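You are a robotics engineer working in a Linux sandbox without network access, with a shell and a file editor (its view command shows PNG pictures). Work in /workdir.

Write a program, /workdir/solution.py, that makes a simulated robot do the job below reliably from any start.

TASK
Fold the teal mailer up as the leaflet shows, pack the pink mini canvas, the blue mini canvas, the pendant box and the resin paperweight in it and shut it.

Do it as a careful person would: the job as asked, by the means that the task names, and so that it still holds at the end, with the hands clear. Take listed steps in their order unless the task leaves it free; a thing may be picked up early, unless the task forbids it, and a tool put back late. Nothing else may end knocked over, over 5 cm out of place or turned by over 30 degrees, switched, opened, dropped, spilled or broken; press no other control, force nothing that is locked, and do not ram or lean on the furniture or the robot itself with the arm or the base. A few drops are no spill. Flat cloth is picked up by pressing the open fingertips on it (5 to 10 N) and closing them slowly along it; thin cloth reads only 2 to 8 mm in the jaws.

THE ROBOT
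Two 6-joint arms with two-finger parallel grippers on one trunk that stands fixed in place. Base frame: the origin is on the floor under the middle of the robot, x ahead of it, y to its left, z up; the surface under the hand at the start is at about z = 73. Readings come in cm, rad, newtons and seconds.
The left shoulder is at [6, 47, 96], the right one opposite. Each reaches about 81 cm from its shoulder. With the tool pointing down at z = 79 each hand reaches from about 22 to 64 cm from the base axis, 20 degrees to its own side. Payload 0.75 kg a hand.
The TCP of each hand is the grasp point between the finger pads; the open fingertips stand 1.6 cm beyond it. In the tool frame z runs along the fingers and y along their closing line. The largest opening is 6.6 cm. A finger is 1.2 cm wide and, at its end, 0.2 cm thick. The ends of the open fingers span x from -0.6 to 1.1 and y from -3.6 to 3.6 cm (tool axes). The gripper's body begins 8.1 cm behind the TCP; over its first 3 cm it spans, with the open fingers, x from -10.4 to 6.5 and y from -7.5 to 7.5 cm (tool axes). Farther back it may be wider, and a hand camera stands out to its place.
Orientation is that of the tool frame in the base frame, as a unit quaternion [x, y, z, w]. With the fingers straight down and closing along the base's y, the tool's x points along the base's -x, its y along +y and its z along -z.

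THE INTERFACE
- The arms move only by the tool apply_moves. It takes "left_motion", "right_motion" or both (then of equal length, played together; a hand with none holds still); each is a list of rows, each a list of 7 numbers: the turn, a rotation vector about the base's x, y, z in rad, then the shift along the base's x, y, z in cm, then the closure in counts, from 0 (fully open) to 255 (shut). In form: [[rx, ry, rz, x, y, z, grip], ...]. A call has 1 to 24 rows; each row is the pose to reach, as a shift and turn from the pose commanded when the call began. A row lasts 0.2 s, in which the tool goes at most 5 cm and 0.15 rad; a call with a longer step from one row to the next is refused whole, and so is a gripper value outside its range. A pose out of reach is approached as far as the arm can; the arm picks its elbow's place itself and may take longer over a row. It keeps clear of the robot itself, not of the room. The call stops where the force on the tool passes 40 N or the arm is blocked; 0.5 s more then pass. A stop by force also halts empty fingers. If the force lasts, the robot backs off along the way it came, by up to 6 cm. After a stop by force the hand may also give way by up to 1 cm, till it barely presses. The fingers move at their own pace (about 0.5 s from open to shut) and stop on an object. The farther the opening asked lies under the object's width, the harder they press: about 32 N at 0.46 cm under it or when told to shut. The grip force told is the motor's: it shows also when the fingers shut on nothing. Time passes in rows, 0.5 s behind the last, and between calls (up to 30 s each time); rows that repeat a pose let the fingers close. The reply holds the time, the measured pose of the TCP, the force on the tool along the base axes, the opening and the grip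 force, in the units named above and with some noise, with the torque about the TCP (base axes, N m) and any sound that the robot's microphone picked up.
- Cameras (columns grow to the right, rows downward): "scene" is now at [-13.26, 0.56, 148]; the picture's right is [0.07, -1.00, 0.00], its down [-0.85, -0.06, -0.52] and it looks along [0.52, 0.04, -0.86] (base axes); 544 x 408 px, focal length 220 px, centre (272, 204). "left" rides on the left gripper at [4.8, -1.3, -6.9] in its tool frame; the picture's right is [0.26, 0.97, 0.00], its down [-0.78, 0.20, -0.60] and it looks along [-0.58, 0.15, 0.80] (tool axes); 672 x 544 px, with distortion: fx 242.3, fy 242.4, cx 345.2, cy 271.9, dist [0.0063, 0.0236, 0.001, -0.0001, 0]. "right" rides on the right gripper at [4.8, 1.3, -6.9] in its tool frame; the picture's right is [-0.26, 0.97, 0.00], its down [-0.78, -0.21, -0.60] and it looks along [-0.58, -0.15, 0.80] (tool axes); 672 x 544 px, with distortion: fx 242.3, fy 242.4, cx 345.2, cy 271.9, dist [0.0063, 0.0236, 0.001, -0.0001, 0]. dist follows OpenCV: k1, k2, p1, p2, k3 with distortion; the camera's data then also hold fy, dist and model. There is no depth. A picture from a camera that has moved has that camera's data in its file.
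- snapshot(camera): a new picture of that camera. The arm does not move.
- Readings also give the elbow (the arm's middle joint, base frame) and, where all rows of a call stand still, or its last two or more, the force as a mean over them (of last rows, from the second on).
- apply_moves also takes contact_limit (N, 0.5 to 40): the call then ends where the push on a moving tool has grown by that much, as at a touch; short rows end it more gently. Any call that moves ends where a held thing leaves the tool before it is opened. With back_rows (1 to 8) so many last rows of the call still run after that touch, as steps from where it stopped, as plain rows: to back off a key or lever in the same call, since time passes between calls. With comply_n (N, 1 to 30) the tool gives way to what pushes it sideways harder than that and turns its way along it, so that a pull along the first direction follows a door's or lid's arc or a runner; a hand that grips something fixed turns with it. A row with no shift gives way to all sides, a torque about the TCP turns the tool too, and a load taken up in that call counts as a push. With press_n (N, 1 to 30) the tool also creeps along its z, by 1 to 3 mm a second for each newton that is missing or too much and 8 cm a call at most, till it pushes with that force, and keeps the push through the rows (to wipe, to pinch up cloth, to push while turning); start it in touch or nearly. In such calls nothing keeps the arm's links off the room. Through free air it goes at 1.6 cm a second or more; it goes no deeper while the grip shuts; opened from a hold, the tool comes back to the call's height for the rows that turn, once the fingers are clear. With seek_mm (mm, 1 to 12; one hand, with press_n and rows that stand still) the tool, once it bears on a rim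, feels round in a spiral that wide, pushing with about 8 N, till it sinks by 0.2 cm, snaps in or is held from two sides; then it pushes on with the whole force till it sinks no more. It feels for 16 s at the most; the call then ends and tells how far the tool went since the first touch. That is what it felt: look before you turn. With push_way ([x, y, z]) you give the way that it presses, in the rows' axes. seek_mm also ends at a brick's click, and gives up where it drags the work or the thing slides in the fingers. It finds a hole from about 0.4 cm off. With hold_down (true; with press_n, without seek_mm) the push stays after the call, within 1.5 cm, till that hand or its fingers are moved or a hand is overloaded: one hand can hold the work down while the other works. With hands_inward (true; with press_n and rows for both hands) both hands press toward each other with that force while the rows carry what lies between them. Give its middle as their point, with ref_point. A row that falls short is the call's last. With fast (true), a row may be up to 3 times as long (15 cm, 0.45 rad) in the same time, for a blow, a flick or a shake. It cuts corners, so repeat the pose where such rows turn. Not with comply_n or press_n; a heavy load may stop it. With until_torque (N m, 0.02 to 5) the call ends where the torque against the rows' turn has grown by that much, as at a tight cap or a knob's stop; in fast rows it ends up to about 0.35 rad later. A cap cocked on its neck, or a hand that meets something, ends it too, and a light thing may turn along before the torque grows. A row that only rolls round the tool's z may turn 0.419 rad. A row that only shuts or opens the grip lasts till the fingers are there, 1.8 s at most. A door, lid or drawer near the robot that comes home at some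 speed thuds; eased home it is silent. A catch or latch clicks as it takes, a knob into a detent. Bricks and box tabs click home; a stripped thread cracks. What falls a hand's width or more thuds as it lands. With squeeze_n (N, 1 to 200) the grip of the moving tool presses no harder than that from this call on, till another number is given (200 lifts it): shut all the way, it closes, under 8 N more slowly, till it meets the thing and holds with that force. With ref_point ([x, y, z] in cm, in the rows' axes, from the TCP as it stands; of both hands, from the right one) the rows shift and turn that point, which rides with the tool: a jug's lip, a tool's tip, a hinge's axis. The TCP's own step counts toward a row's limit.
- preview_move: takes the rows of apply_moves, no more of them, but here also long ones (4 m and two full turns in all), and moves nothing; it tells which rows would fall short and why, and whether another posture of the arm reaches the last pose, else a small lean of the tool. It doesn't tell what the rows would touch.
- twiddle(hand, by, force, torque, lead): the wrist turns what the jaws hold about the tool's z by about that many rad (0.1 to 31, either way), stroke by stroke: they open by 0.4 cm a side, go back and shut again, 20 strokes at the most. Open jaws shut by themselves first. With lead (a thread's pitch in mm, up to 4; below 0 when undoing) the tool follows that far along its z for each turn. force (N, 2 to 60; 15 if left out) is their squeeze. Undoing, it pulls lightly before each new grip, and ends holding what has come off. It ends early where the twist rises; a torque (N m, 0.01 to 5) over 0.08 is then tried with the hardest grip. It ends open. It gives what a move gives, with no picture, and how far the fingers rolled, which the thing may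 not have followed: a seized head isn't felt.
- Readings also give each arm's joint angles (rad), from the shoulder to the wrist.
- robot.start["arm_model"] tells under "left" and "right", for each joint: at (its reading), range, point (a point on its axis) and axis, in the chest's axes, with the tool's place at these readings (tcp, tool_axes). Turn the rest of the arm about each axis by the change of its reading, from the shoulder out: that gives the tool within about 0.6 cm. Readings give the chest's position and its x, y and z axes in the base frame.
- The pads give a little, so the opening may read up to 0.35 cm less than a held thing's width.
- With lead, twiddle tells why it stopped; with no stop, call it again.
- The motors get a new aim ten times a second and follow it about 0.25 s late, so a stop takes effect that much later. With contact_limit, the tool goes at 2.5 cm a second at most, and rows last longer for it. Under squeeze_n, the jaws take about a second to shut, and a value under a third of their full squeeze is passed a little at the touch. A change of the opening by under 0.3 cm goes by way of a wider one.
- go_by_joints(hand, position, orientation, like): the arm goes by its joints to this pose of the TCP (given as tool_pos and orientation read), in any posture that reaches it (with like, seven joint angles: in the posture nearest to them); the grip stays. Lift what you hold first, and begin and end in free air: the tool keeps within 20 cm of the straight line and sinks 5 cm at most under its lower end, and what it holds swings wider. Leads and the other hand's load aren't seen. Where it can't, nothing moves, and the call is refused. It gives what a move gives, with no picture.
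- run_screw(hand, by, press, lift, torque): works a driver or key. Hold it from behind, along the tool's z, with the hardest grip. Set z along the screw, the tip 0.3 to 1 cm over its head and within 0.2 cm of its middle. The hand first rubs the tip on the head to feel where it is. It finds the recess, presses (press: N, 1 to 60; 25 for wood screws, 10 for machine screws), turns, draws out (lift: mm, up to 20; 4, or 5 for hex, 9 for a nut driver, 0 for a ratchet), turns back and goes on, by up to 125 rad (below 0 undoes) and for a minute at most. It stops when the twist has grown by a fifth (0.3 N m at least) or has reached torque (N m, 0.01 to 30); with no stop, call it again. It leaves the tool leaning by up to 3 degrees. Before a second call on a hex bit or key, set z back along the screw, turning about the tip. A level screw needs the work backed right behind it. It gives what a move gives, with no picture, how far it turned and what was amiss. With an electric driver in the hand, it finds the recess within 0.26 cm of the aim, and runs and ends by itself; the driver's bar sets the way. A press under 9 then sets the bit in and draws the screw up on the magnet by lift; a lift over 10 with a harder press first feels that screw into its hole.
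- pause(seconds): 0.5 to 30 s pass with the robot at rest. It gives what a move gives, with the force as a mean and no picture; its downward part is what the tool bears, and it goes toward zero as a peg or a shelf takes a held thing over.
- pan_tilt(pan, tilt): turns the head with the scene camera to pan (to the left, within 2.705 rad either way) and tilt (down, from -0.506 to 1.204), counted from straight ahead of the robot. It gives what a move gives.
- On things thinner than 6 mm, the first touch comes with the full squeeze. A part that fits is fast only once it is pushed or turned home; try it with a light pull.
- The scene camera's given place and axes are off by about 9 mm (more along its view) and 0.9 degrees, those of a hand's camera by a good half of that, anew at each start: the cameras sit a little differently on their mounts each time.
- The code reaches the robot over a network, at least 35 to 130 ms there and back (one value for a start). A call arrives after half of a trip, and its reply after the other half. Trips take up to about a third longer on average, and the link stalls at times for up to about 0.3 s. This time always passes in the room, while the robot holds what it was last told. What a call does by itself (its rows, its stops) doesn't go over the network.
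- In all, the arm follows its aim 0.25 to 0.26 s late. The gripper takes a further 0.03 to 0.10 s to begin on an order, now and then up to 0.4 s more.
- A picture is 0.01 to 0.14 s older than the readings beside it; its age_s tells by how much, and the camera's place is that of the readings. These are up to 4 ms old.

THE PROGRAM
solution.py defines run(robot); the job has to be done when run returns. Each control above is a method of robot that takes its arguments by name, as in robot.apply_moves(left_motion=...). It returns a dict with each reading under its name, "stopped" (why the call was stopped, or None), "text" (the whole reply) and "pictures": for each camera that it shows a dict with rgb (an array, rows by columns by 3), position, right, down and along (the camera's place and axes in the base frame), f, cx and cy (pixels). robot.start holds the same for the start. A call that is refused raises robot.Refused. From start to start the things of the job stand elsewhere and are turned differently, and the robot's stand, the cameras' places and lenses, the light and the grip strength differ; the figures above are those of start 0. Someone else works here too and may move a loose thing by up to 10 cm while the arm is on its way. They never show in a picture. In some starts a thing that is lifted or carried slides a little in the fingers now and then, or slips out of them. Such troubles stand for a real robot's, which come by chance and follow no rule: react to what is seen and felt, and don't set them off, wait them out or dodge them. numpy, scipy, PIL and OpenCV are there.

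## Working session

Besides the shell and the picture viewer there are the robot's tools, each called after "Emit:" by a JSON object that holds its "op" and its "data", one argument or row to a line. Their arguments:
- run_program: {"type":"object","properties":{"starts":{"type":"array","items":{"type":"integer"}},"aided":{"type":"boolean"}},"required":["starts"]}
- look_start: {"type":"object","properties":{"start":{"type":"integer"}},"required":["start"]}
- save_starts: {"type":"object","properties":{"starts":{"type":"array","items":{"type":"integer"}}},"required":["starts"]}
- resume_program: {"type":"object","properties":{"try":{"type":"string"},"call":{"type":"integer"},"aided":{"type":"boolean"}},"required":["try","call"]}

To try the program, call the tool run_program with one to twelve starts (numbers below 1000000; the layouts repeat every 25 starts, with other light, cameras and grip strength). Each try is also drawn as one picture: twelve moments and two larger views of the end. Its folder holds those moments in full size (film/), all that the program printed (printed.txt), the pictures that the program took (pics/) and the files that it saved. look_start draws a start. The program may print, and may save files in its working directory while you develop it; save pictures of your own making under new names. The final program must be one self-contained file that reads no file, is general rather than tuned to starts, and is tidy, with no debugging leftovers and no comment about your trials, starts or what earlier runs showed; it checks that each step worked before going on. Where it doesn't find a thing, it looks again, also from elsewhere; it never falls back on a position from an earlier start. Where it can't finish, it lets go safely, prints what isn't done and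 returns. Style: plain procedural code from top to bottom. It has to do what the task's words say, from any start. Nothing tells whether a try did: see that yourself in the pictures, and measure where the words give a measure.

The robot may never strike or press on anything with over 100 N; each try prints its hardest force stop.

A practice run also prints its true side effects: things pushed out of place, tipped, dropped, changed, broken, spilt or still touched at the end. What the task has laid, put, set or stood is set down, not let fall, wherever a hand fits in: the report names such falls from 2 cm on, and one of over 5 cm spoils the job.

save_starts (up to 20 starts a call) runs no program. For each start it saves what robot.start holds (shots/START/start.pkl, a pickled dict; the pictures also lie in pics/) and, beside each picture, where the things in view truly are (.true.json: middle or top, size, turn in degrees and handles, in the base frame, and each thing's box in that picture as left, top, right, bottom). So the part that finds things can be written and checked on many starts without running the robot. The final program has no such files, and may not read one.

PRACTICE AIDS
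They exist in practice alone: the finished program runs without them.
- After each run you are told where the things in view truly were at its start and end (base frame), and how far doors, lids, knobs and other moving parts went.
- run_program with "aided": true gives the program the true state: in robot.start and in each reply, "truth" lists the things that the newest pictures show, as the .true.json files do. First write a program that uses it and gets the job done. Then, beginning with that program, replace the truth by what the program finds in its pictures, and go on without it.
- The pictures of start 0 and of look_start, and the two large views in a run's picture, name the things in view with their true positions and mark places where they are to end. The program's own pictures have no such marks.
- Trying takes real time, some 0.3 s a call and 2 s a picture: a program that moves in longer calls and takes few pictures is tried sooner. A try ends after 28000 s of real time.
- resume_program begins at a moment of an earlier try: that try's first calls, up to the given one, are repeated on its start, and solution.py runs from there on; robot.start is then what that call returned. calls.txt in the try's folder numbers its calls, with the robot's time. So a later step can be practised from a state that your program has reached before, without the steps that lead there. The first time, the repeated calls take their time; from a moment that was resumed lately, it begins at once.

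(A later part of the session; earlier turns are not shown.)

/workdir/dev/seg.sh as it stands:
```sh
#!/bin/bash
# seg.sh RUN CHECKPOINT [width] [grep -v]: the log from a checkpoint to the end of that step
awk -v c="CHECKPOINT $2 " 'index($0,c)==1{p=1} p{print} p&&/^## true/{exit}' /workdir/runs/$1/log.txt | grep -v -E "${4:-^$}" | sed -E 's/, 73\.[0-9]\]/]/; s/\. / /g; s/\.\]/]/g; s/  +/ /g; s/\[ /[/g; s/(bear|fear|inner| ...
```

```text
start 31: the program ran to its end; ended at 1546 s after 869 calls; force stops 1, the hardest at 40 N; side effects: mailer lid is still touched; picture: runs/087_start31/film.png
truly, at the start (base frame, cm): teal mailer middle [44.6, 20.6, 73.1], turned -18.0 degrees; pink mini canvas middle [48.0, -24.8, 74.9], turned 126.0 degrees; teal mailer inside top [44.7, 21.0, 73.3], turned -18.0 degrees; blue mini canvas middle [43.3, -18.1, 74.9], turned 119.0 degrees; pendant box middle [38.7, -30.6, 75.0], turned 116.0 degrees; resin paperweight middle [33.9, -23.9, 75.0], turned 122.0 degrees; teal mailer left front ear middle [30.3, 16.2, 73.1], turned to -0.0 degrees (shut 90.0, open 0.0); teal mailer front wall middle [41.8, 12.3, 73.1], turned to 0.0 degrees (shut 90.0, open 0.0); order board middle [40.8, -24.6, 73.5], turned 122.0 degrees; teal mailer left outer wall middle [32.5, 24.7, 73.1], turned to -0.0 degrees (shut 90.0, open 0.0); teal mailer left wall top middle [29.4, 25.7, 73.1], turned to 0.0 degrees (shut 90.0, open 0.0); teal mailer left inner wall middle [26.4, 26.7, 73.1], turned to 0.0 degrees (shut 90.0, open 0.0); teal mailer right front ear middle [53.3, 8.6, 73.1], turned to -0.0 degrees (shut 90.0, open 0.0); teal mailer left back ear middle [35.8, 32.7, 73.1], turned to 0.0 degrees (shut 90.0, open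 0.0); teal mailer back wall middle [47.3, 29.0, 73.1], turned to -0.0 degrees (shut 90.0, open 0.0); teal mailer right outer wall middle [56.6, 16.6, 73.1], turned to -0.0 degrees (shut 90.0, open 0.0)
truly, at the end (base frame, cm): teal mailer tuck flap middle [40.9, 30.8, 78.0], turned to 37.8 degrees (shut 90.0, open 0.0); teal mailer front wall middle [41.8, 32.3, 76.0], turned to 88.7 degrees (shut 90.0, open 0.0); teal mailer lid middle [45.0, 37.4, 79.2], turned to 86.1 degrees (shut 90.0, open 0.0); teal mailer left lid wing middle [37.4, 41.8, 77.1], turned to 88.8 degrees (shut 90.0, open 0.0); teal mailer left wall top middle [36.8, 42.4, 79.0], turned to 80.6 degrees (shut 90.0, open 0.0); teal mailer left inner wall middle [37.2, 42.2, 76.2], turned to 98.6 degrees (shut 90.0, open 0.0); teal mailer left outer wall middle [36.6, 42.6, 76.1], turned to 89.6 degrees (shut 90.0, open 0.0); teal mailer back wall middle [48.0, 42.4, 76.1], turned to 91.3 degrees (shut 90.0, open 0.0); mailer leaflet middle [78.1, 24.6, 86.3], turned -90.0 degrees; purple poured coaster middle [46.5, -55.5, 73.4], turned -86.0 degrees; order board middle [40.8, -24.6, 73.5], turned 122.0 degrees
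truly, parts that move: teal mailer left front ear turns from 90 (shut) to 0 (open) degrees: -0 at the start, -14.8 to 130.4 on the way, 89.5 at the end; teal mailer front wall turns from 90 (shut) to 0 (open) degrees: 0 at the start, 0 to 143.3 on the way, 88.7 at the end; teal mailer left outer wall turns from 90 (shut) to 0 (open) degrees: -0 at the start, -0 to 90.4 on the way, 89.6 at the end; teal mailer left wall top turns from 90 (shut) to 0 (open) degrees: 0 at the start, 0 to 98.3 on the way, 80.6 at the end; teal mailer left inner wall turns from 90 (shut) to 0 (open) degrees: 0 at the start, 0 to 110.2 on the way, 98.6 at the end; teal mailer right front ear turns from 90 (shut) to 0 (open) degrees: -0 at the start, -14.8 to 128 on the way, 89.5 at the end; teal mailer left back ear turns from 90 (shut) to 0 (open) degrees: 0 at the start, -4.4 to 130.6 on the way, 89.5 at the end; teal mailer back wall turns from 90 (shut) to 0 (open) degrees: -0 at the start, -0.1 to 141.4 on the way, 91.3 at the end

start 36: the program ran to its end; ended at 1506 s after 822 calls; force stops 27, the hardest at 52 N; side effects: mailer lid is still touched; picture: runs/087_start36/film.png
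truly, at the start (base frame, cm): teal mailer middle [41.8, 14.4, 73.1], turned -1.0 degrees; pink mini canvas middle [46.4, -20.9, 74.9], turned 169.0 degrees; teal mailer inside top [41.8, 14.8, 73.3], turned -1.0 degrees; blue mini canvas middle [38.3, -19.3, 74.9], turned 162.0 degrees; pendant box middle [43.5, -31.5, 75.0], turned 159.0 degrees; resin paperweight middle [35.5, -29.9, 75.0], turned 165.0 degrees; order board middle [41.0, -25.7, 73.5], turned 165.0 degrees; teal mailer left front ear middle [29.6, 5.8, 73.1], turned to -0.0 degrees (shut 90.0, open 0.0); teal mailer left outer wall middle [29.1, 14.5, 73.1], turned to -0.0 degrees (shut 90.0, open 0.0); teal mailer left wall top middle [25.9, 14.6, 73.1], turned to 0.0 degrees (shut 90.0, open 0.0); teal mailer left inner wall middle [22.7, 14.6, 73.1], turned to 0.0 degrees (shut 90.0, open 0.0); teal mailer front wall middle [41.7, 5.6, 73.1], turned to 0.0 degrees (shut 90.0, open 0.0); teal mailer left back ear middle [29.8, 23.2, 73.1], turned to 0.0 degrees (shut 90.0, open 0.0); purple poured coaster middle [46.5, -55.5, 73.4], turned -86.0 degrees; teal mailer back wall middle [41.9, 23.2, 73.1], turned to -0.0 degrees (shut 90.0, open 0.0); teal mailer left lid wing middle [31.2, 32.1, 73.1], turned to 0.0 degrees (shut 90.0, open 0.0)
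truly, at the end (base frame, cm): teal mailer tuck flap middle [58.9, 52.3, 80.5], turned to 29.0 degrees (shut 90.0, open 0.0); teal mailer front wall middle [60.3, 53.7, 76.0], turned to 89.7 degrees (shut 90.0, open 0.0); teal mailer lid middle [64.5, 58.1, 80.1], turned to 77.0 degrees (shut 90.0, open 0.0); teal mailer left lid wing middle [57.9, 63.8, 78.0], turned to 88.6 degrees (shut 90.0, open 0.0); teal mailer left wall top middle [57.6, 64.6, 79.0], turned to 80.8 degrees (shut 90.0, open 0.0); teal mailer left inner wall middle [57.9, 64.3, 76.2], turned to 98.4 degrees (shut 90.0, open 0.0); teal mailer left outer wall middle [57.4, 64.8, 76.1], turned to 89.6 degrees (shut 90.0, open 0.0); teal mailer back wall middle [68.5, 62.2, 76.1], turned to 91.3 degrees (shut 90.0, open 0.0); purple poured coaster middle [46.5, -55.5, 73.4], turned -86.0 degrees; mailer leaflet middle [77.1, 20.7, 86.3], turned -90.0 degrees; order board middle [41.0, -25.7, 73.5], turned 165.0 degrees
truly, parts that move: teal mailer left front ear turns from 90 (shut) to 0 (open) degrees: -0 at the start, -13.5 to 132.3 on the way, 89.5 at the end; teal mailer left outer wall turns from 90 (shut) to 0 (open) degrees: -0 at the start, -0 to 90.4 on the way, 89.6 at the end; teal mailer left wall top turns from 90 (shut) to 0 (open) degrees: 0 at the start, -0.1 to 94.9 on the way, 80.8 at the end; teal mailer left inner wall turns from 90 (shut) to 0 (open) degrees: 0 at the start, -0.1 to 108.3 on the way, 98.4 at the end; teal mailer front wall turns from 90 (shut) to 0 (open) degrees: 0 at the start, 0 to 142.7 on the way, 89.7 at the end; teal mailer left back ear turns from 90 (shut) to 0 (open) degrees: 0 at the start, -3.7 to 132.3 on the way, 89.5 at the end; teal mailer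 back wall turns from 90 (shut) to 0 (open) degrees: -0 at the start, -0.1 to 140.8 on the way, 91.3 at the end; teal mailer left lid wing turns from 90 (shut) to 0 (open) degrees: 0 at the start, -1.9 to 144.3 on the way, 88.6 at the end

start 40: the program ran to its end; ended at 1284 s after 634 calls; force stops 10, the hardest at 50 N; side effects: none; picture: runs/087_start40/film.png
truly, at the start (base frame, cm): teal mailer middle [35.4, 25.6, 73.1], turned -113.0 degrees; pink mini canvas middle [39.6, -15.1, 74.9], turned 38.0 degrees; teal mailer inside top [35.7, 25.5, 73.3], turned -113.0 degrees; blue mini canvas middle [46.0, -10.0, 74.9], turned 31.0 degrees; pendant box middle [33.3, -6.0, 75.0], turned 28.0 degrees; resin paperweight middle [39.8, -1.0, 75.0], turned 34.0 degrees; teal mailer front wall middle [27.3, 29.1, 73.1], turned to 0.0 degrees (shut 90.0, open 0.0); teal mailer left outer wall middle [40.4, 37.3, 73.1], turned to -0.0 degrees (shut 90.0, open 0.0); teal mailer back wall middle [43.5, 22.1, 73.1], turned to -0.0 degrees (shut 90.0, open 0.0); teal mailer left front ear middle [32.2, 40.2, 73.1], turned to -0.0 degrees (shut 90.0, open 0.0); teal mailer left wall top middle [41.7, 40.3, 73.1], turned to 0.0 degrees (shut 90.0, open 0.0); teal mailer left back ear middle [48.1, 33.3, 73.1], turned to 0.0 degrees (shut 90.0, open 0.0); teal mailer right outer wall middle [30.3, 13.9, 73.1], turned to -0.0 degrees (shut 90.0, open 0.0); order board middle [39.5, -7.9, 73.5], turned 34.0 degrees; teal mailer left inner wall middle [43.0, 43.2, 73.1], turned to 0.0 degrees (shut 90.0, open 0.0); teal mailer right front ear middle [22.6, 18.0, 73.1], turned to -0.0 degrees (shut 90.0, open 0.0)
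truly, at the end (base frame, cm): teal mailer middle [68.1, 53.1, 73.1], turned -133.0 degrees; blue mini canvas middle [65.5, 50.5, 74.1], turned -130.0 degrees; resin paperweight middle [64.1, 52.2, 75.8], turned 5.0 degrees; teal mailer tuck flap middle [63.3, 57.6, 84.6], turned to 36.1 degrees (shut 90.0, open 0.0); teal mailer right lid wing middle [61.9, 47.0, 80.1], turned to 88.1 degrees (shut 90.0, open 0.0); teal mailer right wall top middle [61.6, 46.2, 79.0], turned to 80.7 degrees (shut 90.0, open 0.0); teal mailer lid middle [68.7, 52.5, 81.9], turned to 57.7 degrees (shut 90.0, open 0.0); teal mailer right outer wall middle [61.4, 45.9, 76.1], turned to 89.6 degrees (shut 90.0, open 0.0); teal mailer front wall middle [63.9, 57.1, 76.0], turned to 91.3 degrees (shut 90.0, open 0.0); purple poured coaster middle [46.5, -45.5, 73.4], turned -86.0 degrees; mailer leaflet middle [80.4, 26.1, 86.3], turned -90.0 degrees
truly, parts that move: teal mailer front wall turns from 90 (shut) to 0 (open) degrees: 0 at the start, 0 to 142.9 on the way, 91.3 at the end; teal mailer left outer wall turns from 90 (shut) to 0 (open) degrees: -0 at the start, -0.1 to 90.4 on the way, 89.6 at the end; teal mailer back wall turns from 90 (shut) to 0 (open) degrees: -0 at the start, -0.1 to 139.6 on the way, 91.3 at the end; teal mailer left front ear turns from 90 (shut) to 0 (open) degrees: -0 at the start, -13.8 to 135.1 on the way, 89.5 at the end; teal mailer left wall top turns from 90 (shut) to 0 (open) degrees: 0 at the start, -0.1 to 96.1 on the way, 82.6 at the end; teal mailer left back ear turns from 90 (shut) to 0 (open) degrees: 0 at the start, -4.7 to 133.2 on the way, 89.5 at the end; teal mailer right outer wall turns from 90 (shut) to 0 (open) degrees: -0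 at the start, -0 to 90.5 on the way, 89.6 at the end; teal mailer left inner wall turns from 90 (shut) to 0 (open) degrees: 0 at the start, 0 to 110.8 on the way, 96.7 at the end

start 41: the program ran to its end; ended at 1496 s after 810 calls; force stops 27, the hardest at 51 N; side effects: none; picture: runs/087_start41/film.png
truly, at the start (base frame, cm): teal mailer middle [30.8, 34.1, 73.1], turned -142.0 degrees; pink mini canvas middle [44.8, 2.5, 74.9], turned -91.0 degrees; teal mailer inside top [31.1, 33.8, 73.3], turned -142.0 degrees; blue mini canvas middle [44.6, -5.7, 74.9], turned -98.0 degrees; pendant box middle [55.7, 1.6, 75.0], turned -101.0 degrees; resin paperweight middle [55.6, -6.6, 75.0], turned -95.0 degrees; teal mailer right lid wing middle [33.0, 13.6, 73.1], turned to 0.0 degrees (shut 90.0, open 0.0); order board middle [50.4, -2.0, 73.5], turned -95.0 degrees; teal mailer right back ear middle [26.6, 19.9, 73.1], turned to 0.0 degrees (shut 90.0, open 0.0); teal mailer tuck flap middle [46.6, 13.8, 73.1], turned to -0.0 degrees (shut 90.0, open 0.0); teal mailer back wall middle [36.2, 27.2, 73.1], turned to -0.0 degrees (shut 90.0, open 0.0); teal mailer left outer wall middle [40.9, 41.9, 73.1], turned to -0.0 degrees (shut 90.0, open 0.0); teal mailer left back ear middle [45.7, 34.7, 73.1], turned to 0.0 degrees (shut 90.0, open 0.0); teal mailer left wall top middle [43.5, 43.9, 73.1], turned to 0.0 degrees (shut 90.0, open 0.0); teal mailer front wall middle [25.5, 41.1, 73.1], turned to 0.0 degrees (shut 90.0, open 0.0); teal mailer lid middle [41.5, 20.3, 73.1], turned to -0.0 degrees (shut 90.0, open 0.0)
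truly, at the end (base frame, cm): teal mailer middle [59.6, 54.1, 73.1], turned -96.0 degrees; teal mailer inside top [60.0, 54.1, 73.3], turned -96.0 degrees; pendant box middle [56.5, 56.8, 75.8], turned 174.0 degrees; resin paperweight middle [56.2, 50.1, 75.8], turned -7.0 degrees; teal mailer tuck flap middle [53.1, 54.8, 85.2], turned to 24.6 degrees (shut 90.0, open 0.0); teal mailer lid middle [60.5, 54.0, 81.9], turned to 57.5 degrees (shut 90.0, open 0.0); teal mailer right lid wing middle [58.3, 45.4, 80.2], turned to 88.0 degrees (shut 90.0, open 0.0); teal mailer front wall middle [53.7, 54.7, 76.0], turned to 89.1 degrees (shut 90.0, open 0.0); teal mailer right wall top middle [58.6, 44.6, 79.0], turned to 81.9 degrees (shut 90.0, open 0.0); teal mailer left wall top middle [60.7, 63.6, 79.0], turned to 80.7 degrees (shut 90.0, open 0.0); teal mailer left inner wall middle [60.6, 63.2, 76.2], turned to 98.5 degrees (shut 90.0, open 0.0); teal mailer right outer wall middle [58.5, 44.3, 76.1], turned to 89.6 degrees (shut 90.0, open 0.0); purple poured coaster middle [41.5, -45.5, 73.4], turned -86.0 degrees; mailer leaflet middle [75.4, 30.4, 86.3], turned -90.0 degrees; yellow poured coaster middle [57.5, -46.5, 73.4], turned -97.0 degrees
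truly, parts that move: teal mailer right lid wing turns from 90 (shut) to 0 (open) degrees: 0 at the start, -1.9 to 143.7 on the way, 88 at the end; teal mailer right back ear turns from 90 (shut) to 0 (open) degrees: 0 at the start, -14.5 to 138.6 on the way, 89.5 at the end; teal mailer tuck flap turns from 90 (shut) to 0 (open) degrees: -0 at the start, -11.7 to 101.6 on the way, 24.6 at the end; teal mailer back wall turns from 90 (shut) to 0 (open) degrees: -0 at the start, -0.1 to 140.5 on the way, 91.3 at the end; teal mailer left outer wall turns from 90 (shut) to 0 (open) degrees: -0 at the start, -0.1 to 90.4 on the way, 89.6 at the end; teal mailer left back ear turns from 90 (shut) to 0 (open) degrees: 0 at the start, -1.2 to 136.6 on the way, 89.5 at the end; teal mailer left wall top turns from 90 (shut) to 0 (open) degrees: 0 at the start, -0.1 to 95.5 on the way, 80.7 at the end; teal mailer front wall turns from 90 (shut) to 0 (open) degrees: 0 at the start, 0 to 143.7 on the way, 89.1 at the end

start 42: the program ran to its end; ended at 751 s after 372 calls; force stops 0; side effects: none; picture: runs/087_start42/film.png
truly, at the start (base frame, cm): teal mailer middle [39.9, 16.3, 73.1], turned -72.0 degrees; pink mini canvas middle [52.8, -14.8, 74.9], turned -162.0 degrees; teal mailer inside top [40.3, 16.4, 73.3], turned -72.0 degrees; blue mini canvas middle [45.0, -17.3, 74.9], turned -169.0 degrees; pendant box middle [55.5, -25.5, 75.0], turned -172.0 degrees; resin paperweight middle [47.7, -28.0, 75.0], turned -166.0 degrees; order board middle [50.4, -21.6, 73.5], turned -166.0 degrees; teal mailer front wall middle [31.6, 13.6, 73.1], turned to 0.0 degrees (shut 90.0, open 0.0); teal mailer right front ear middle [35.3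, 2.1, 73.1], turned to -0.0 degrees (shut 90.0, open 0.0); teal mailer left front ear middle [28.0, 25.2, 73.1], turned to -0.0 degrees (shut 90.0, open 0.0); teal mailer right outer wall middle [43.8, 4.1, 73.1], turned to -0.0 degrees (shut 90.0, open 0.0); teal mailer left outer wall middle [36.1, 28.4, 73.1], turned to -0.0 degrees (shut 90.0, open 0.0); teal mailer back wall middle [48.3, 18.9, 73.1], turned to -0.0 degrees (shut 90.0, open 0.0); teal mailer right inner wall middle [45.7, -2.0, 73.1], turned to 0.0 degrees (shut 90.0, open 0.0); teal mailer right wall top middle [44.8, 1.0, 73.1], turned to 0.0 degrees (shut 90.0, open 0.0); teal mailer left wall top middle [35.1, 31.5, 73.1], turned to 0.0 degrees (shut 90.0, open 0.0)
truly, at the end (base frame, cm): teal mailer middle [40.8, 28.9, 73.1], turned -129.0 degrees; pink mini canvas middle [52.8, -14.8, 74.9], turned -162.0 degrees; teal mailer inside top [41.1, 28.7, 73.3], turned -129.0 degrees; blue mini canvas middle [45.0, -17.3, 74.9], turned -169.0 degrees; pendant box middle [55.5, -25.5, 75.0], turned -172.0 degrees; resin paperweight middle [47.7, -28.0, 75.0], turned -166.0 degrees; teal mailer left lid wing middle [52.7, 33.2, 84.8], turned to -1.1 degrees (shut 90.0, open 0.0); teal mailer left front ear middle [44.7, 39.1, 75.9], turned to 70.5 degrees (shut 90.0, open 0.0); teal mailer left wall top middle [50.9, 41.2, 74.1], turned to 1.0 degrees (shut 90.0, open 0.0); teal mailer left back ear middle [49.8, 34.4, 76.0], turned to 80.2 degrees (shut 90.0, open 0.0); teal mailer left inner wall middle [52.9, 43.7, 74.7], turned to 1.1 degrees (shut 90.0, open 0.0); teal mailer left outer wall middle [48.9, 38.8, 73.6], turned to 8.8 degrees (shut 90.0, open 0.0); teal mailer lid middle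 [45.8, 24.9, 84.7], turned to 0.1 degrees (shut 90.0, open 0.0); teal mailer right lid wing middle [38.9, 16.5, 84.8], turned to 0.3 degrees (shut 90.0, open 0.0); teal mailer front wall middle [36.2, 32.7, 76.0], turned to 89.6 degrees (shut 90.0, open 0.0); teal mailer back wall middle [45.5, 25.1, 76.1], turned to 87.4 degrees (shut 90.0, open 0.0)
truly, parts that move: teal mailer front wall turns from 90 (shut) to 0 (open) degrees: 0 at the start, 0 to 142.8 on the way, 89.6 at the end; teal mailer right front ear turns from 90 (shut) to 0 (open) degrees: -0 at the start, -13.6 to 131.5 on the way, 89.5 at the end; teal mailer left front ear turns from 90 (shut) to 0 (open) degrees: -0 at the start, -13.6 to 122.1 on the way, 70.5 at the end; teal mailer right outer wall turns from 90 (shut) to 0 (open) degrees: -0 at the start, -0 to 90.2 on the way, 89.6 at the end; teal mailer left outer wall turns from 90 (shut) to 0 (open) degrees: -0 at the start, -0 to 67.3 on the way, 8.8 at the end; teal mailer back wall turns from 90 (shut) to 0 (open) degrees: -0 at the start, -0.7 to 142.5 on the way, 87.4 at the end; teal mailer right inner wall turns from 90 (shut) to 0 (open) degrees: 0 at the start, -0.1 to 110.8 on the way, 98.4 at the end; teal mailer right wall top turns from 90 (shut) to 0 (open) degrees: 0 at the start, -0.2 to 97.7 on the way, 80.8 at the end

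start 43: the program ran to its end; ended at 1540 s after 823 calls; force stops 4, the hardest at 52 N; side effects: none; picture: runs/087_start43/film.png
truly, at the start (base frame, cm): teal mailer middle [46.7, 24.7, 73.1], turned 126.0 degrees; pink mini canvas middle [42.5, -24.9, 74.9], turned 29.0 degrees; teal mailer inside top [46.4, 24.5, 73.3], turned 126.0 degrees; blue mini canvas middle [49.7, -20.9, 74.9], turned 22.0 degrees; pendant box middle [37.9, -14.9, 75.0], turned 19.0 degrees; resin paperweight middle [45.1, -11.0, 75.0], turned 25.0 degrees; order board middle [43.6, -17.7, 73.5], turned 25.0 degrees; teal mailer lid middle [32.7, 14.3, 73.1], turned to -0.0 degrees (shut 90.0, open 0.0); teal mailer tuck flap middle [26.0, 9.4, 73.1], turned to -0.0 degrees (shut 90.0, open 0.0); teal mailer left lid wing middle [39.0, 5.5, 73.1], turned to 0.0 degrees (shut 90.0, open 0.0); teal mailer back wall middle [39.6, 19.4, 73.1], turned to -0.0 degrees (shut 90.0, open 0.0); teal mailer left back ear middle [46.9, 9.8, 73.1], turned to 0.0 degrees (shut 90.0, open 0.0); teal mailer right lid wing middle [26.1, 23.0, 73.1], turned to 0.0 degrees (shut 90.0, open 0.0); teal mailer right back ear middle [32.5, 29.3, 73.1], turned to 0.0 degrees (shut 90.0, open 0.0); teal mailer left outer wall middle [54.3, 14.4, 73.1], turned to -0.0 degrees (shut 90.0, open 0.0); teal mailer left wall top middle [56.2, 11.8, 73.1], turned to 0.0 degrees (shut 90.0, open 0.0)
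truly, at the end (base frame, cm): teal mailer lid middle [42.5, 35.7, 81.1], turned to 54.3 degrees (shut 90.0, open 0.0); teal mailer tuck flap middle [37.9, 32.3, 75.0], turned to -6.7 degrees (shut 90.0, open 0.0); teal mailer left lid wing middle [38.5, 43.7, 79.6], turned to 88.0 degrees (shut 90.0, open 0.0); teal mailer left wall top middle [39.3, 45.2, 79.7], turned to 80.3 degrees (shut 90.0, open 0.0); teal mailer back wall middle [47.8, 39.6, 85.1], turned to 91.3 degrees (shut 90.0, open 0.0); teal mailer left inner wall middle [41.8, 46.5, 79.4], turned to 98.9 degrees (shut 90.0, open 0.0); teal mailer right lid wing middle [48.9, 29.5, 79.6], turned to 88.0 degrees (shut 90.0, open 0.0); teal mailer left outer wall middle [41.5, 47.2, 79.3], turned to 89.6 degrees (shut 90.0, open 0.0); teal mailer right wall top middle [50.6, 29.8, 79.7], turned to 81.8 degrees (shut 90.0, open 0.0); teal mailer right outer wall middle [53.1, 31.3, 79.3], turned to 89.6 degrees (shut 90.0, open 0.0); purple poured coaster middle [51.5, -45.5, 73.4], turned -86.0 degrees; order board middle [43.6, -17.7, 73.5], turned 25.0 degrees; mailer leaflet middle [83.0, 31.0, 86.3], turned -90.0 degrees
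truly, parts that move: teal mailer lid turns from 90 (shut) to 0 (open) degrees: -0 at the start, -9.7 to 92.2 on the way, 54.3 at the end; teal mailer tuck flap turns from 90 (shut) to 0 (open) degrees: -0 at the start, -53.4 to 111.8 on the way, -6.7 at the end; teal mailer left lid wing turns from 90 (shut) to 0 (open) degrees: 0 at the start, -1.2 to 144.6 on the way, 88 at the end; teal mailer back wall turns from 90 (shut) to 0 (open) degrees: -0 at the start, -0.5 to 141.9 on the way, 91.3 at the end; teal mailer left back ear turns from 90 (shut) to 0 (open) degrees: 0 at the start, -1.2 to 140.7 on the way, 89.5 at the end; teal mailer right lid wing turns from 90 (shut) to 0 (open) degrees: 0 at the start, -3 to 141.7 on the way, 88 at the end; teal mailer right back ear turns from 90 (shut) to 0 (open) degrees: 0 at the start, -18.5 to 131 on the way, 89.5 at the end; teal mailer left outer wall turns from 90 (shut) to 0 (open) degrees: -0 at the start, -1.9 to 90.4 on the way, 89.6 at the end

start 44: the program ran to its end; ended at 1397 s after 767 calls; force stops 19, the hardest at 53 N; side effects: mailer lid is still touched; mailer flap is still touched; picture: runs/087_start44/film.png
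truly, at the start (base frame, cm): teal mailer middle [38.8, 29.2, 73.1], turned -122.0 degrees; pink mini canvas middle [39.0, -10.0, 74.9], turned -58.0 degrees; teal mailer inside top [39.1, 29.0, 73.3], turned -122.0 degrees; blue mini canvas middle [43.3, -17.0, 74.9], turned -65.0 degrees; pendant box middle [48.7, -4.8, 75.0], turned -68.0 degrees; resin paperweight middle [53.0, -11.8, 75.0], turned -62.0 degrees; teal mailer left back ear middle [52.5, 34.9, 73.1], turned to 0.0 degrees (shut 90.0, open 0.0); teal mailer left outer wall middle [45.5, 40.0, 73.1], turned to -0.0 degrees (shut 90.0, open 0.0); teal mailer left wall top middle [47.2, 42.8, 73.1], turned to 0.0 degrees (shut 90.0, open 0.0); teal mailer back wall middle [46.3, 24.5, 73.1], turned to -0.0 degrees (shut 90.0, open 0.0); teal mailer left inner wall middle [48.9, 45.5, 73.1], turned to 0.0 degrees (shut 90.0, open 0.0); order board middle [46.1, -10.7, 73.5], turned -62.0 degrees; teal mailer left front ear middle [37.8, 44.0, 73.1], turned to -0.0 degrees (shut 90.0, open 0.0); teal mailer left lid wing middle [59.4, 29.1, 73.1], turned to 0.0 degrees (shut 90.0, open 0.0); teal mailer front wall middle [31.3, 33.8, 73.1], turned to 0.0 degrees (shut 90.0, open 0.0); teal mailer lid middle [53.6, 20.0, 73.1], turned to -0.0 degrees (shut 90.0, open 0.0)
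truly, at the end (base frame, cm): teal mailer middle [45.8, 35.0, 73.2], turned -27.0 degrees; pink mini canvas middle [41.5, 34.9, 74.1], turned 153.0 degrees; teal mailer inside top [46.0, 35.4, 73.3], turned -27.0 degrees; blue mini canvas middle [48.2, 31.4, 74.1], turned 153.0 degrees; pendant box middle [41.2, 33.6, 75.8], turned 63.0 degrees; resin paperweight middle [47.8, 30.3, 75.8], turned 93.0 degrees; teal mailer tuck flap middle [42.9, 29.3, 84.1], turned to -50.3 degrees (shut 90.0, open 0.0); teal mailer front wall middle [43.0, 29.6, 76.0], turned to 84.8 degrees (shut 90.0, open 0.0); teal mailer lid middle [45.9, 35.2, 80.4], turned to 74.3 degrees (shut 90.0, open 0.0); teal mailer left lid wing middle [37.9, 38.7, 78.3], turned to 88.5 degrees (shut 90.0, open 0.0); teal mailer left front ear middle [35.8, 36.2, 76.1], turned to 89.5 degrees (shut 90.0, open 0.0); teal mailer left wall top middle [37.4, 39.4, 79.0], turned to 80.5 degrees (shut 90.0, open 0.0); teal mailer left inner wall middle [37.7, 39.2, 76.2], turned to 98.7 degrees (shut 90.0, open 0.0); teal mailer left outer wall middle [37.1, 39.6, 76.1], turned to 89.6 degrees (shut 90.0, open 0.0); teal mailer right front ear middle [52.7, 27.5, 76.1], turned to 89.5 degrees (shut 90.0, open 0.0); teal mailer back wall middle [48.5, 40.2, 76.1], turned to 91.3 degrees (shut 90.0, open 0.0)
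truly, parts that move: teal mailer left back ear turns from 90 (shut) to 0 (open) degrees: 0 at the start, -2.2 to 138.2 on the way, 89.5 at the end; teal mailer left outer wall turns from 90 (shut) to 0 (open) degrees: -0 at the start, -0 to 90.4 on the way, 89.6 at the end; teal mailer left wall top turns from 90 (shut) to 0 (open) degrees: 0 at the start, -0.1 to 95.3 on the way, 80.5 at the end; teal mailer back wall turns from 90 (shut) to 0 (open) degrees: -0 at the start, -0.8 to 141.9 on the way, 91.3 at the end; teal mailer left inner wall turns from 90 (shut) to 0 (open) degrees: 0 at the start, 0 to 109.5 on the way, 98.7 at the end; teal mailer left front ear turns from 90 (shut) to 0 (open) degrees: -0 at the start, -8.8 to 118.8 on the way, 89.5 at the end; teal mailer left lid wing turns from 90 (shut) to 0 (open) degrees: 0 at the start, -1.4 to 144.7 on the way, 88.5 at the end; teal mailer front wall turns from 90 (shut) to 0 (open) degrees: 0 at the start, 0 to 140.5 on the way, 84.8 at the end

start 47: the program ran to its end; ended at 1417 s after 801 calls; force stops 44, the hardest at 61 N; side effects: none; picture: runs/087_start47/film.png
truly, at the start (base frame, cm): teal mailer middle [34.6, 42.4, 73.1], turned -135.0 degrees; pink mini canvas middle [51.6, -6.5, 74.9], turned -175.0 degrees; teal mailer inside top [34.9, 42.1, 73.3], turned -135.0 degrees; blue mini canvas middle [43.4, -7.2, 74.9], turned 178.0 degrees; pendant box middle [51.8, -17.5, 75.0], turned 175.0 degrees; resin paperweight middle [43.6, -18.2, 75.0], turned -179.0 degrees; teal mailer right lid wing middle [39.2, 22.3, 73.1], turned to 0.0 degrees (shut 90.0, open 0.0); teal mailer right back ear middle [32.0, 27.7, 73.1], turned to 0.0 degrees (shut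 90.0, open 0.0); order board middle [47.7, -12.6, 73.5], turned -179.0 degrees; teal mailer lid middle [46.8, 30.0, 73.1], turned to -0.0 degrees (shut 90.0, open 0.0); teal mailer back wall middle [40.8, 36.1, 73.1], turned to -0.0 degrees (shut 90.0, open 0.0); teal mailer right outer wall middle [25.5, 33.5, 73.1], turned to -0.0 degrees (shut 90.0, open 0.0); teal mailer right wall top middle [23.2, 31.2, 73.1], turned to 0.0 degrees (shut 90.0, open 0.0); teal mailer right inner wall middle [20.9, 29.0, 73.1], turned to 0.0 degrees (shut 90.0, open 0.0); teal mailer tuck flap middle [52.6, 24.1, 73.1], turned to -0.0 degrees (shut 90.0, open 0.0); teal mailer right front ear middle [19.9, 40.1, 73.1], turned to -0.0 degrees (shut 90.0, open 0.0)
truly, at the end (base frame, cm): teal mailer middle [58.3, 46.7, 79.0], turned -43.0 degrees; teal mailer back wall middle [56.3, 44.6, 84.9], turned to 91.3 degrees (shut 90.0, open 0.0); teal mailer left back ear middle [49.5, 51.3, 82.3], turned to 89.5 degrees (shut 90.0, open 0.0); teal mailer lid middle [51.7, 39.8, 80.5], turned to 48.4 degrees (shut 90.0, open 0.0); teal mailer left lid wing middle [46.4, 47.0, 79.0], turned to 87.8 degrees (shut 90.0, open 0.0); teal mailer left wall top middle [47.3, 49.0, 79.1], turned to 80.7 degrees (shut 90.0, open 0.0); teal mailer left inner wall middle [49.5, 50.8, 79.1], turned to 98.5 degrees (shut 90.0, open 0.0); teal mailer left outer wall middle [49.1, 51.4, 79.1], turned to 89.6 degrees (shut 90.0, open 0.0); teal mailer tuck flap middle [47.7, 35.6, 74.6], turned to -14.2 degrees (shut 90.0, open 0.0); teal mailer right outer wall middle [63.4, 37.8, 79.1], turned to 89.5 degrees (shut 90.0, open 0.0); purple poured coaster middle [46.5, -40.5, 73.4], turned -86.0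 degrees; mailer leaflet middle [80.0, 42.6, 86.3], turned -89.0 degrees
truly, parts that move: teal mailer right lid wing turns from 90 (shut) to 0 (open) degrees: 0 at the start, -1.8 to 143 on the way, 87.8 at the end; teal mailer right back ear turns from 90 (shut) to 0 (open) degrees: 0 at the start, -16.4 to 135.9 on the way, 89.5 at the end; teal mailer lid turns from 90 (shut) to 0 (open) degrees: -0 at the start, -12.5 to 93.2 on the way, 48.4 at the end; teal mailer back wall turns from 90 (shut) to 0 (open) degrees: -0 at the start, -0.6 to 141.8 on the way, 91.3 at the end; teal mailer right outer wall turns from 90 (shut) to 0 (open) degrees: -0 at the start, -0.1 to 90.5 on the way, 89.5 at the end; teal mailer right wall top turns from 90 (shut) to 0 (open) degrees: 0 at the start, 0 to 91.5 on the way, 85.8 at the end; teal mailer right inner wall turns from 90 (shut) to 0 (open) degrees: 0 at the start, 0 to 109.5 on the way, 90.3 at the end; teal mailer tuck flap turns from 90 (shut) to 0 (open) degrees: -0 at the start, -47.9 to 99.9 on the way, -14.2 at the end

start 48: the program ran to its end; ended at 1467 s after 757 calls; force stops 7, the hardest at 59 N; side effects: none; picture: runs/087_start48/film.png
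truly, at the start (base frame, cm): teal mailer middle [41.3, 35.7, 73.1], turned -69.0 degrees; pink mini canvas middle [44.0, -10.1, 74.9], turned -62.0 degrees; teal mailer inside top [41.7, 35.9, 73.3], turned -69.0 degrees; blue mini canvas middle [47.9, -17.4, 74.9], turned -69.0 degrees; pendant box middle [54.0, -5.6, 75.0], turned -72.0 degrees; resin paperweight middle [57.9, -12.8, 75.0], turned -66.0 degrees; teal mailer right outer wall middle [45.8, 23.8, 73.1], turned to -0.0 degrees (shut 90.0, open 0.0); teal mailer front wall middle [33.1, 32.6, 73.1], turned to 0.0 degrees (shut 90.0, open 0.0); teal mailer back wall middle [49.5, 38.8, 73.1], turned to -0.0 degrees (shut 90.0, open 0.0); order board middle [51.1, -11.3, 73.5], turned -66.0 degrees; teal mailer right front ear middle [37.4, 21.3, 73.1], turned to -0.0 degrees (shut 90.0, open 0.0); teal mailer right back ear middle [53.7, 27.4, 73.1], turned to 0.0 degrees (shut 90.0, open 0.0); teal mailer right wall top middle [46.9, 20.7, 73.1], turned to 0.0 degrees (shut 90.0, open 0.0); teal mailer right inner wall middle [48.0, 17.8, 73.1], turned to 0.0 degrees (shut 90.0, open 0.0); teal mailer left outer wall middle [36.8, 47.6, 73.1], turned to -0.0 degrees (shut 90.0, open 0.0); teal mailer left front ear middle [28.9, 44.0, 73.1], turned to -0.0 degrees (shut 90.0, open 0.0)
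truly, at the end (base frame, cm): teal mailer middle [62.2, 50.8, 73.1], turned -60.0 degrees; pink mini canvas middle [58.5, 52.6, 74.1], turned 120.0 degrees; teal mailer inside top [62.5, 51.0, 73.3], turned -60.0 degrees; blue mini canvas middle [62.1, 46.4, 74.1], turned 120.0 degrees; pendant box middle [57.9, 51.6, 75.8], turned 30.0 degrees; resin paperweight middle [61.5, 46.3, 75.8], turned 45.0 degrees; teal mailer tuck flap middle [57.0, 47.8, 86.5], turned to 7.0 degrees (shut 90.0, open 0.0); teal mailer lid middle [63.1, 51.3, 82.2], turned to 54.6 degrees (shut 90.0, open 0.0); teal mailer left lid wing middle [57.6, 58.3, 80.5], turned to 87.9 degrees (shut 90.0, open 0.0); teal mailer front wall middle [56.8, 47.7, 76.0], turned to 84.5 degrees (shut 90.0, open 0.0); teal mailer left wall top middle [57.5, 59.0, 78.9], turned to 91.6 degrees (shut 90.0, open 0.0); teal mailer right wall top middle [66.9, 42.5, 79.0], turned to 79.0 degrees (shut 90.0, open 0.0); teal mailer left inner wall middle [57.6, 58.7, 76.1], turned to 87.7 degrees (shut 90.0, open 0.0); teal mailer right front ear middle [63.8, 40.8, 76.2], turned to 89.5 degrees (shut 90.0, open 0.0); teal mailer left outer wall middle [57.3, 59.3, 76.1], turned to 89.5 degrees (shut 90.0, open 0.0); teal mailer right inner wall middle [66.7, 42.9, 76.2], turned to 100.1 degrees (shut 90.0, open 0.0)
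truly, parts that move: teal mailer right outer wall turns from 90 (shut) to 0 (open) degrees: -0 at the start, -0.1 to 90.5 on the way, 89.6 at the end; teal mailer front wall turns from 90 (shut) to 0 (open) degrees: 0 at the start, 0 to 140.3 on the way, 84.5 at the end; teal mailer back wall turns from 90 (shut) to 0 (open) degrees: -0 at the start, -0.1 to 138.8 on the way, 91.3 at the end; teal mailer right front ear turns from 90 (shut) to 0 (open) degrees: -0 at the start, -8.3 to 121.1 on the way, 89.5 at the end; teal mailer right back ear turns from 90 (shut) to 0 (open) degrees: 0 at the start, -13.5 to 135 on the way, 89.5 at the end; teal mailer right wall top turns from 90 (shut) to 0 (open) degrees: 0 at the start, 0 to 80.1 on the way, 79 at the end; teal mailer right inner wall turns from 90 (shut) to 0 (open) degrees: 0 at the start, 0 to 122.8 on the way, 100.1 at the end; teal mailer left outer wall turns from 90 (shut) to 0 (open) degrees: -0 at the start, -0 to 90.4 on the way, 89.5 at the end
```

```bash
cd /workdir/runs; for d in 087_start*; do echo $d $(grep -E "^## [0-9]|^###" $d/log.txt | grep -v "> True" | awk '{print $2,$3,$5}' | tr '\n' ';'); done; cd ../dev; ./seg.sh 087_start31 shut_lid0 210 | head -60
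```

```text
087_start25 685 shut_lid False;699 shut_lid False;743 fold_wing_L False;756 shut_lid False;756 shut_lid False;756 fold_wing_L False;END 1 ['shut;
087_start27 710 shut_lid False;CRASH Traceback recent;
087_start29 524 fold_wing_L False;549 fold_wing_L False;END 7 ['bend;
087_start31 496 close_side_R False;CRASH Traceback recent;
087_start36 675 shut_lid False;766 shut_lid False;CRASH Traceback recent;
087_start40 519 shut_lid False;543 shut_lid False;607 shut_lid False;634 shut_lid False;END 1 ['shut;
087_start41 349 close_side_L False;658 shut_lid False;680 shut_lid False;753 shut_lid False;810 shut_lid False;END 1 ['shut;
087_start42 330 close_side_L False;372 close_side_L False;END 9 ['lock;
087_start43 473 close_side_R False;812 shut_lid False;CRASH Traceback recent;
087_start44 652 shut_lid False;676 shut_lid False;699 shut_lid False;767 shut_lid False;END 1 ['shut;
087_start47 637 shut_lid False;688 shut_lid False;738 shut_lid False;CRASH Traceback recent;
087_start48 727 shut_lid False;CRASH Traceback recent;
CHECKPOINT shut_lid0 853 t 1500.1
> 853 station 43 34 -26 4
< 853 station -> True t1500 wall2352 M[44.24 35.22] -29 
> 853 come_to
 854 t1504 travel<come_to l [0.2 9.5 23.6] e0.5 F[-11 -1 -0] w6.57 | [44.1, 35.2] y-28 t0 back85 fearR90 innerR99 outerL90 topL80 topR80 tuck50 wingL86 wingR86
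855 look86 l ok 138/147 err [-0.37 -0.77] -0.7 lid1(1) tuck48(50) tw[1.9 -0 -0.1] sh[0 0.1 -0 ] 0.2s
 square hand -0.7 head -1.4 err [-0.46 -0.71]
< 856 come_to -> True t1504 wall2357 M[43.64 34.49] -29 
 857 t1506 shut_lid<close_mailer l [-0.1 8.1 20.8] e0.2 F[19 2 1] w3.57 | [44.1, 35.2] y-28 t0 back85 bearL90 innerR99 outerL90 topL80 topR80 tuck50 wingL86 wingR86
858 look87 l ok 104/116 err [-0.51 -0.7 ] -1.0 lid1(1) tuck48(50) tw[1.5 0.3 -0.1] sh[0 -0 -0] 0.2s
 859 t1507 settle<shut_lid l [-0 7.6 19.8] e0.2 F[18 2 2] w3.57 | [44.1, 35.2] y-28 t0 back85 front89 innerR99 outerL90 topL80 topR80 tuck50 wingL86 wingR86
 861 t1517 follows<shut_lid l [-0.2 -2.1 9.8] e0.4 F[1 -2 6] w4.64 | [44.6, 36.1] y-30 t0 back91 front89 innerR100 lid58 outerL90 topL81 topR80 tuck84 wingL88 wingR88
> 861 lined_up
862 look88 l ok 62/96 err [-1.23 -1.25] 0.1 lid55(58) tuck110(84) tw[2.7 -0.9 -0.6] sh[0 -0 -0.4] 1.8s
 863 t1519 lined_up<shut_lid l [-0.3 -1.9 9.6] e0.3 F[-11 6 2] w4.64 | [44.7, 36.9] y-31 t0 back91 front89 innerL99 innerR100 lid58 topL81 topR80 tuck78 wingL88 wingR88
864 look89 l ok 63/96 err [-1.75 -1.39] -0.0 lid54(58) tuck102(78) tw[2.8 -0.5 -0.4] sh[0 -0 -0.6] 1.9s
 865 t1522 lined_up<shut_lid l [0.4 -2.1 10 ] e0.5 F[12 -8 -1] w4.64 | [44.8, 37.1] y-31 t0 back91 front89 innerL99 innerR100 lid56 topL81 topR80 tuck75 wingL88 wingR88
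866 look90 l ok 67/97 err [-1.66 -1.6 ] -0.6 lid52(56) tuck103(75) tw[0.2 -0.1 -0.1] sh[-0 0 -0] 1.8s
< 866 lined_up -> True t1522 wall2388 M[43.14 35.5 ] -32 
 867 t1526 follows<shut_lid l [0.3 -3.1 7.3] e0.3 F[-4 5 4] w4.71 | [45.0, 37.5] y-31 t0 front89 innerL99 innerR100 lid69 outerL90 topL81 topR80 tuck72 wingL88 wingR88
 868 t1530 shut_lid<close_mailer l [0.2 -4.6 5.2] e0.4 F[1 -3 12] w6.61 | [45.0, 37.4] y-31 t0 front89 innerL99 innerR100 lid85 outerL90 topL81 topR80 tuck45 wingL89 wingR89
### CRASH Traceback (most recent call last):
 File "solution.py", line 1984, in go_on
 while steps and any(steps[0][1](*steps[0][2:]) for _ in range(tries)): steps.pop(0)
 ~~~^^^^^^^^^^^^^^^^^^^^^^^^^^^^^^^^^^^^^^^^^^^^^^^^^^
 File "solution.py", line 1984, in <genexpr>
 while steps and any(steps[0][1](*steps[0][2:]) for _ in range(tries)): steps.pop(0)
 ~~~~~~~~~~~^^^^^^^^^^^^^^^
 File "solution.py", line 1819, in close_mailer
 return shut_lid() or shut_lid() or (angle_of('lid') < 28 and fold_wing('L') and shut_lid())
 ~~~~~~~~^^
 File "solution.py", line 1960, in wrapped
 r=f(*a,**k)
 File "solution.py", line 1813, in shut_lid
 lift_off('left', 8, grip=0)
 ~~~~~~~~^^^^^^^^^^^^^^^^^^^
 File "solution.py", line 841, in lift_off
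 move(hand, shifted(aim_of(hand), UP * 1.2), touching=True, grip=grip, **options)
 ~~~~^^^^^^^^^^^^^^^^^^^^^^^^^^^^^^^^^^^^^^^^^^^^^^^^^^^^^^^^^^^^^^^^^^^^^^^^^^^^
 File "solution.py", line 556, in move
 return play({hand: [(goal, grip) for goal in goals]}, **options)
 File "solution.py", line 1944, in play
 if time.time()-T0>LIMIT: raise Enough()
 ^^^^^^^^^^^^^^
<run_path>.Enough
```

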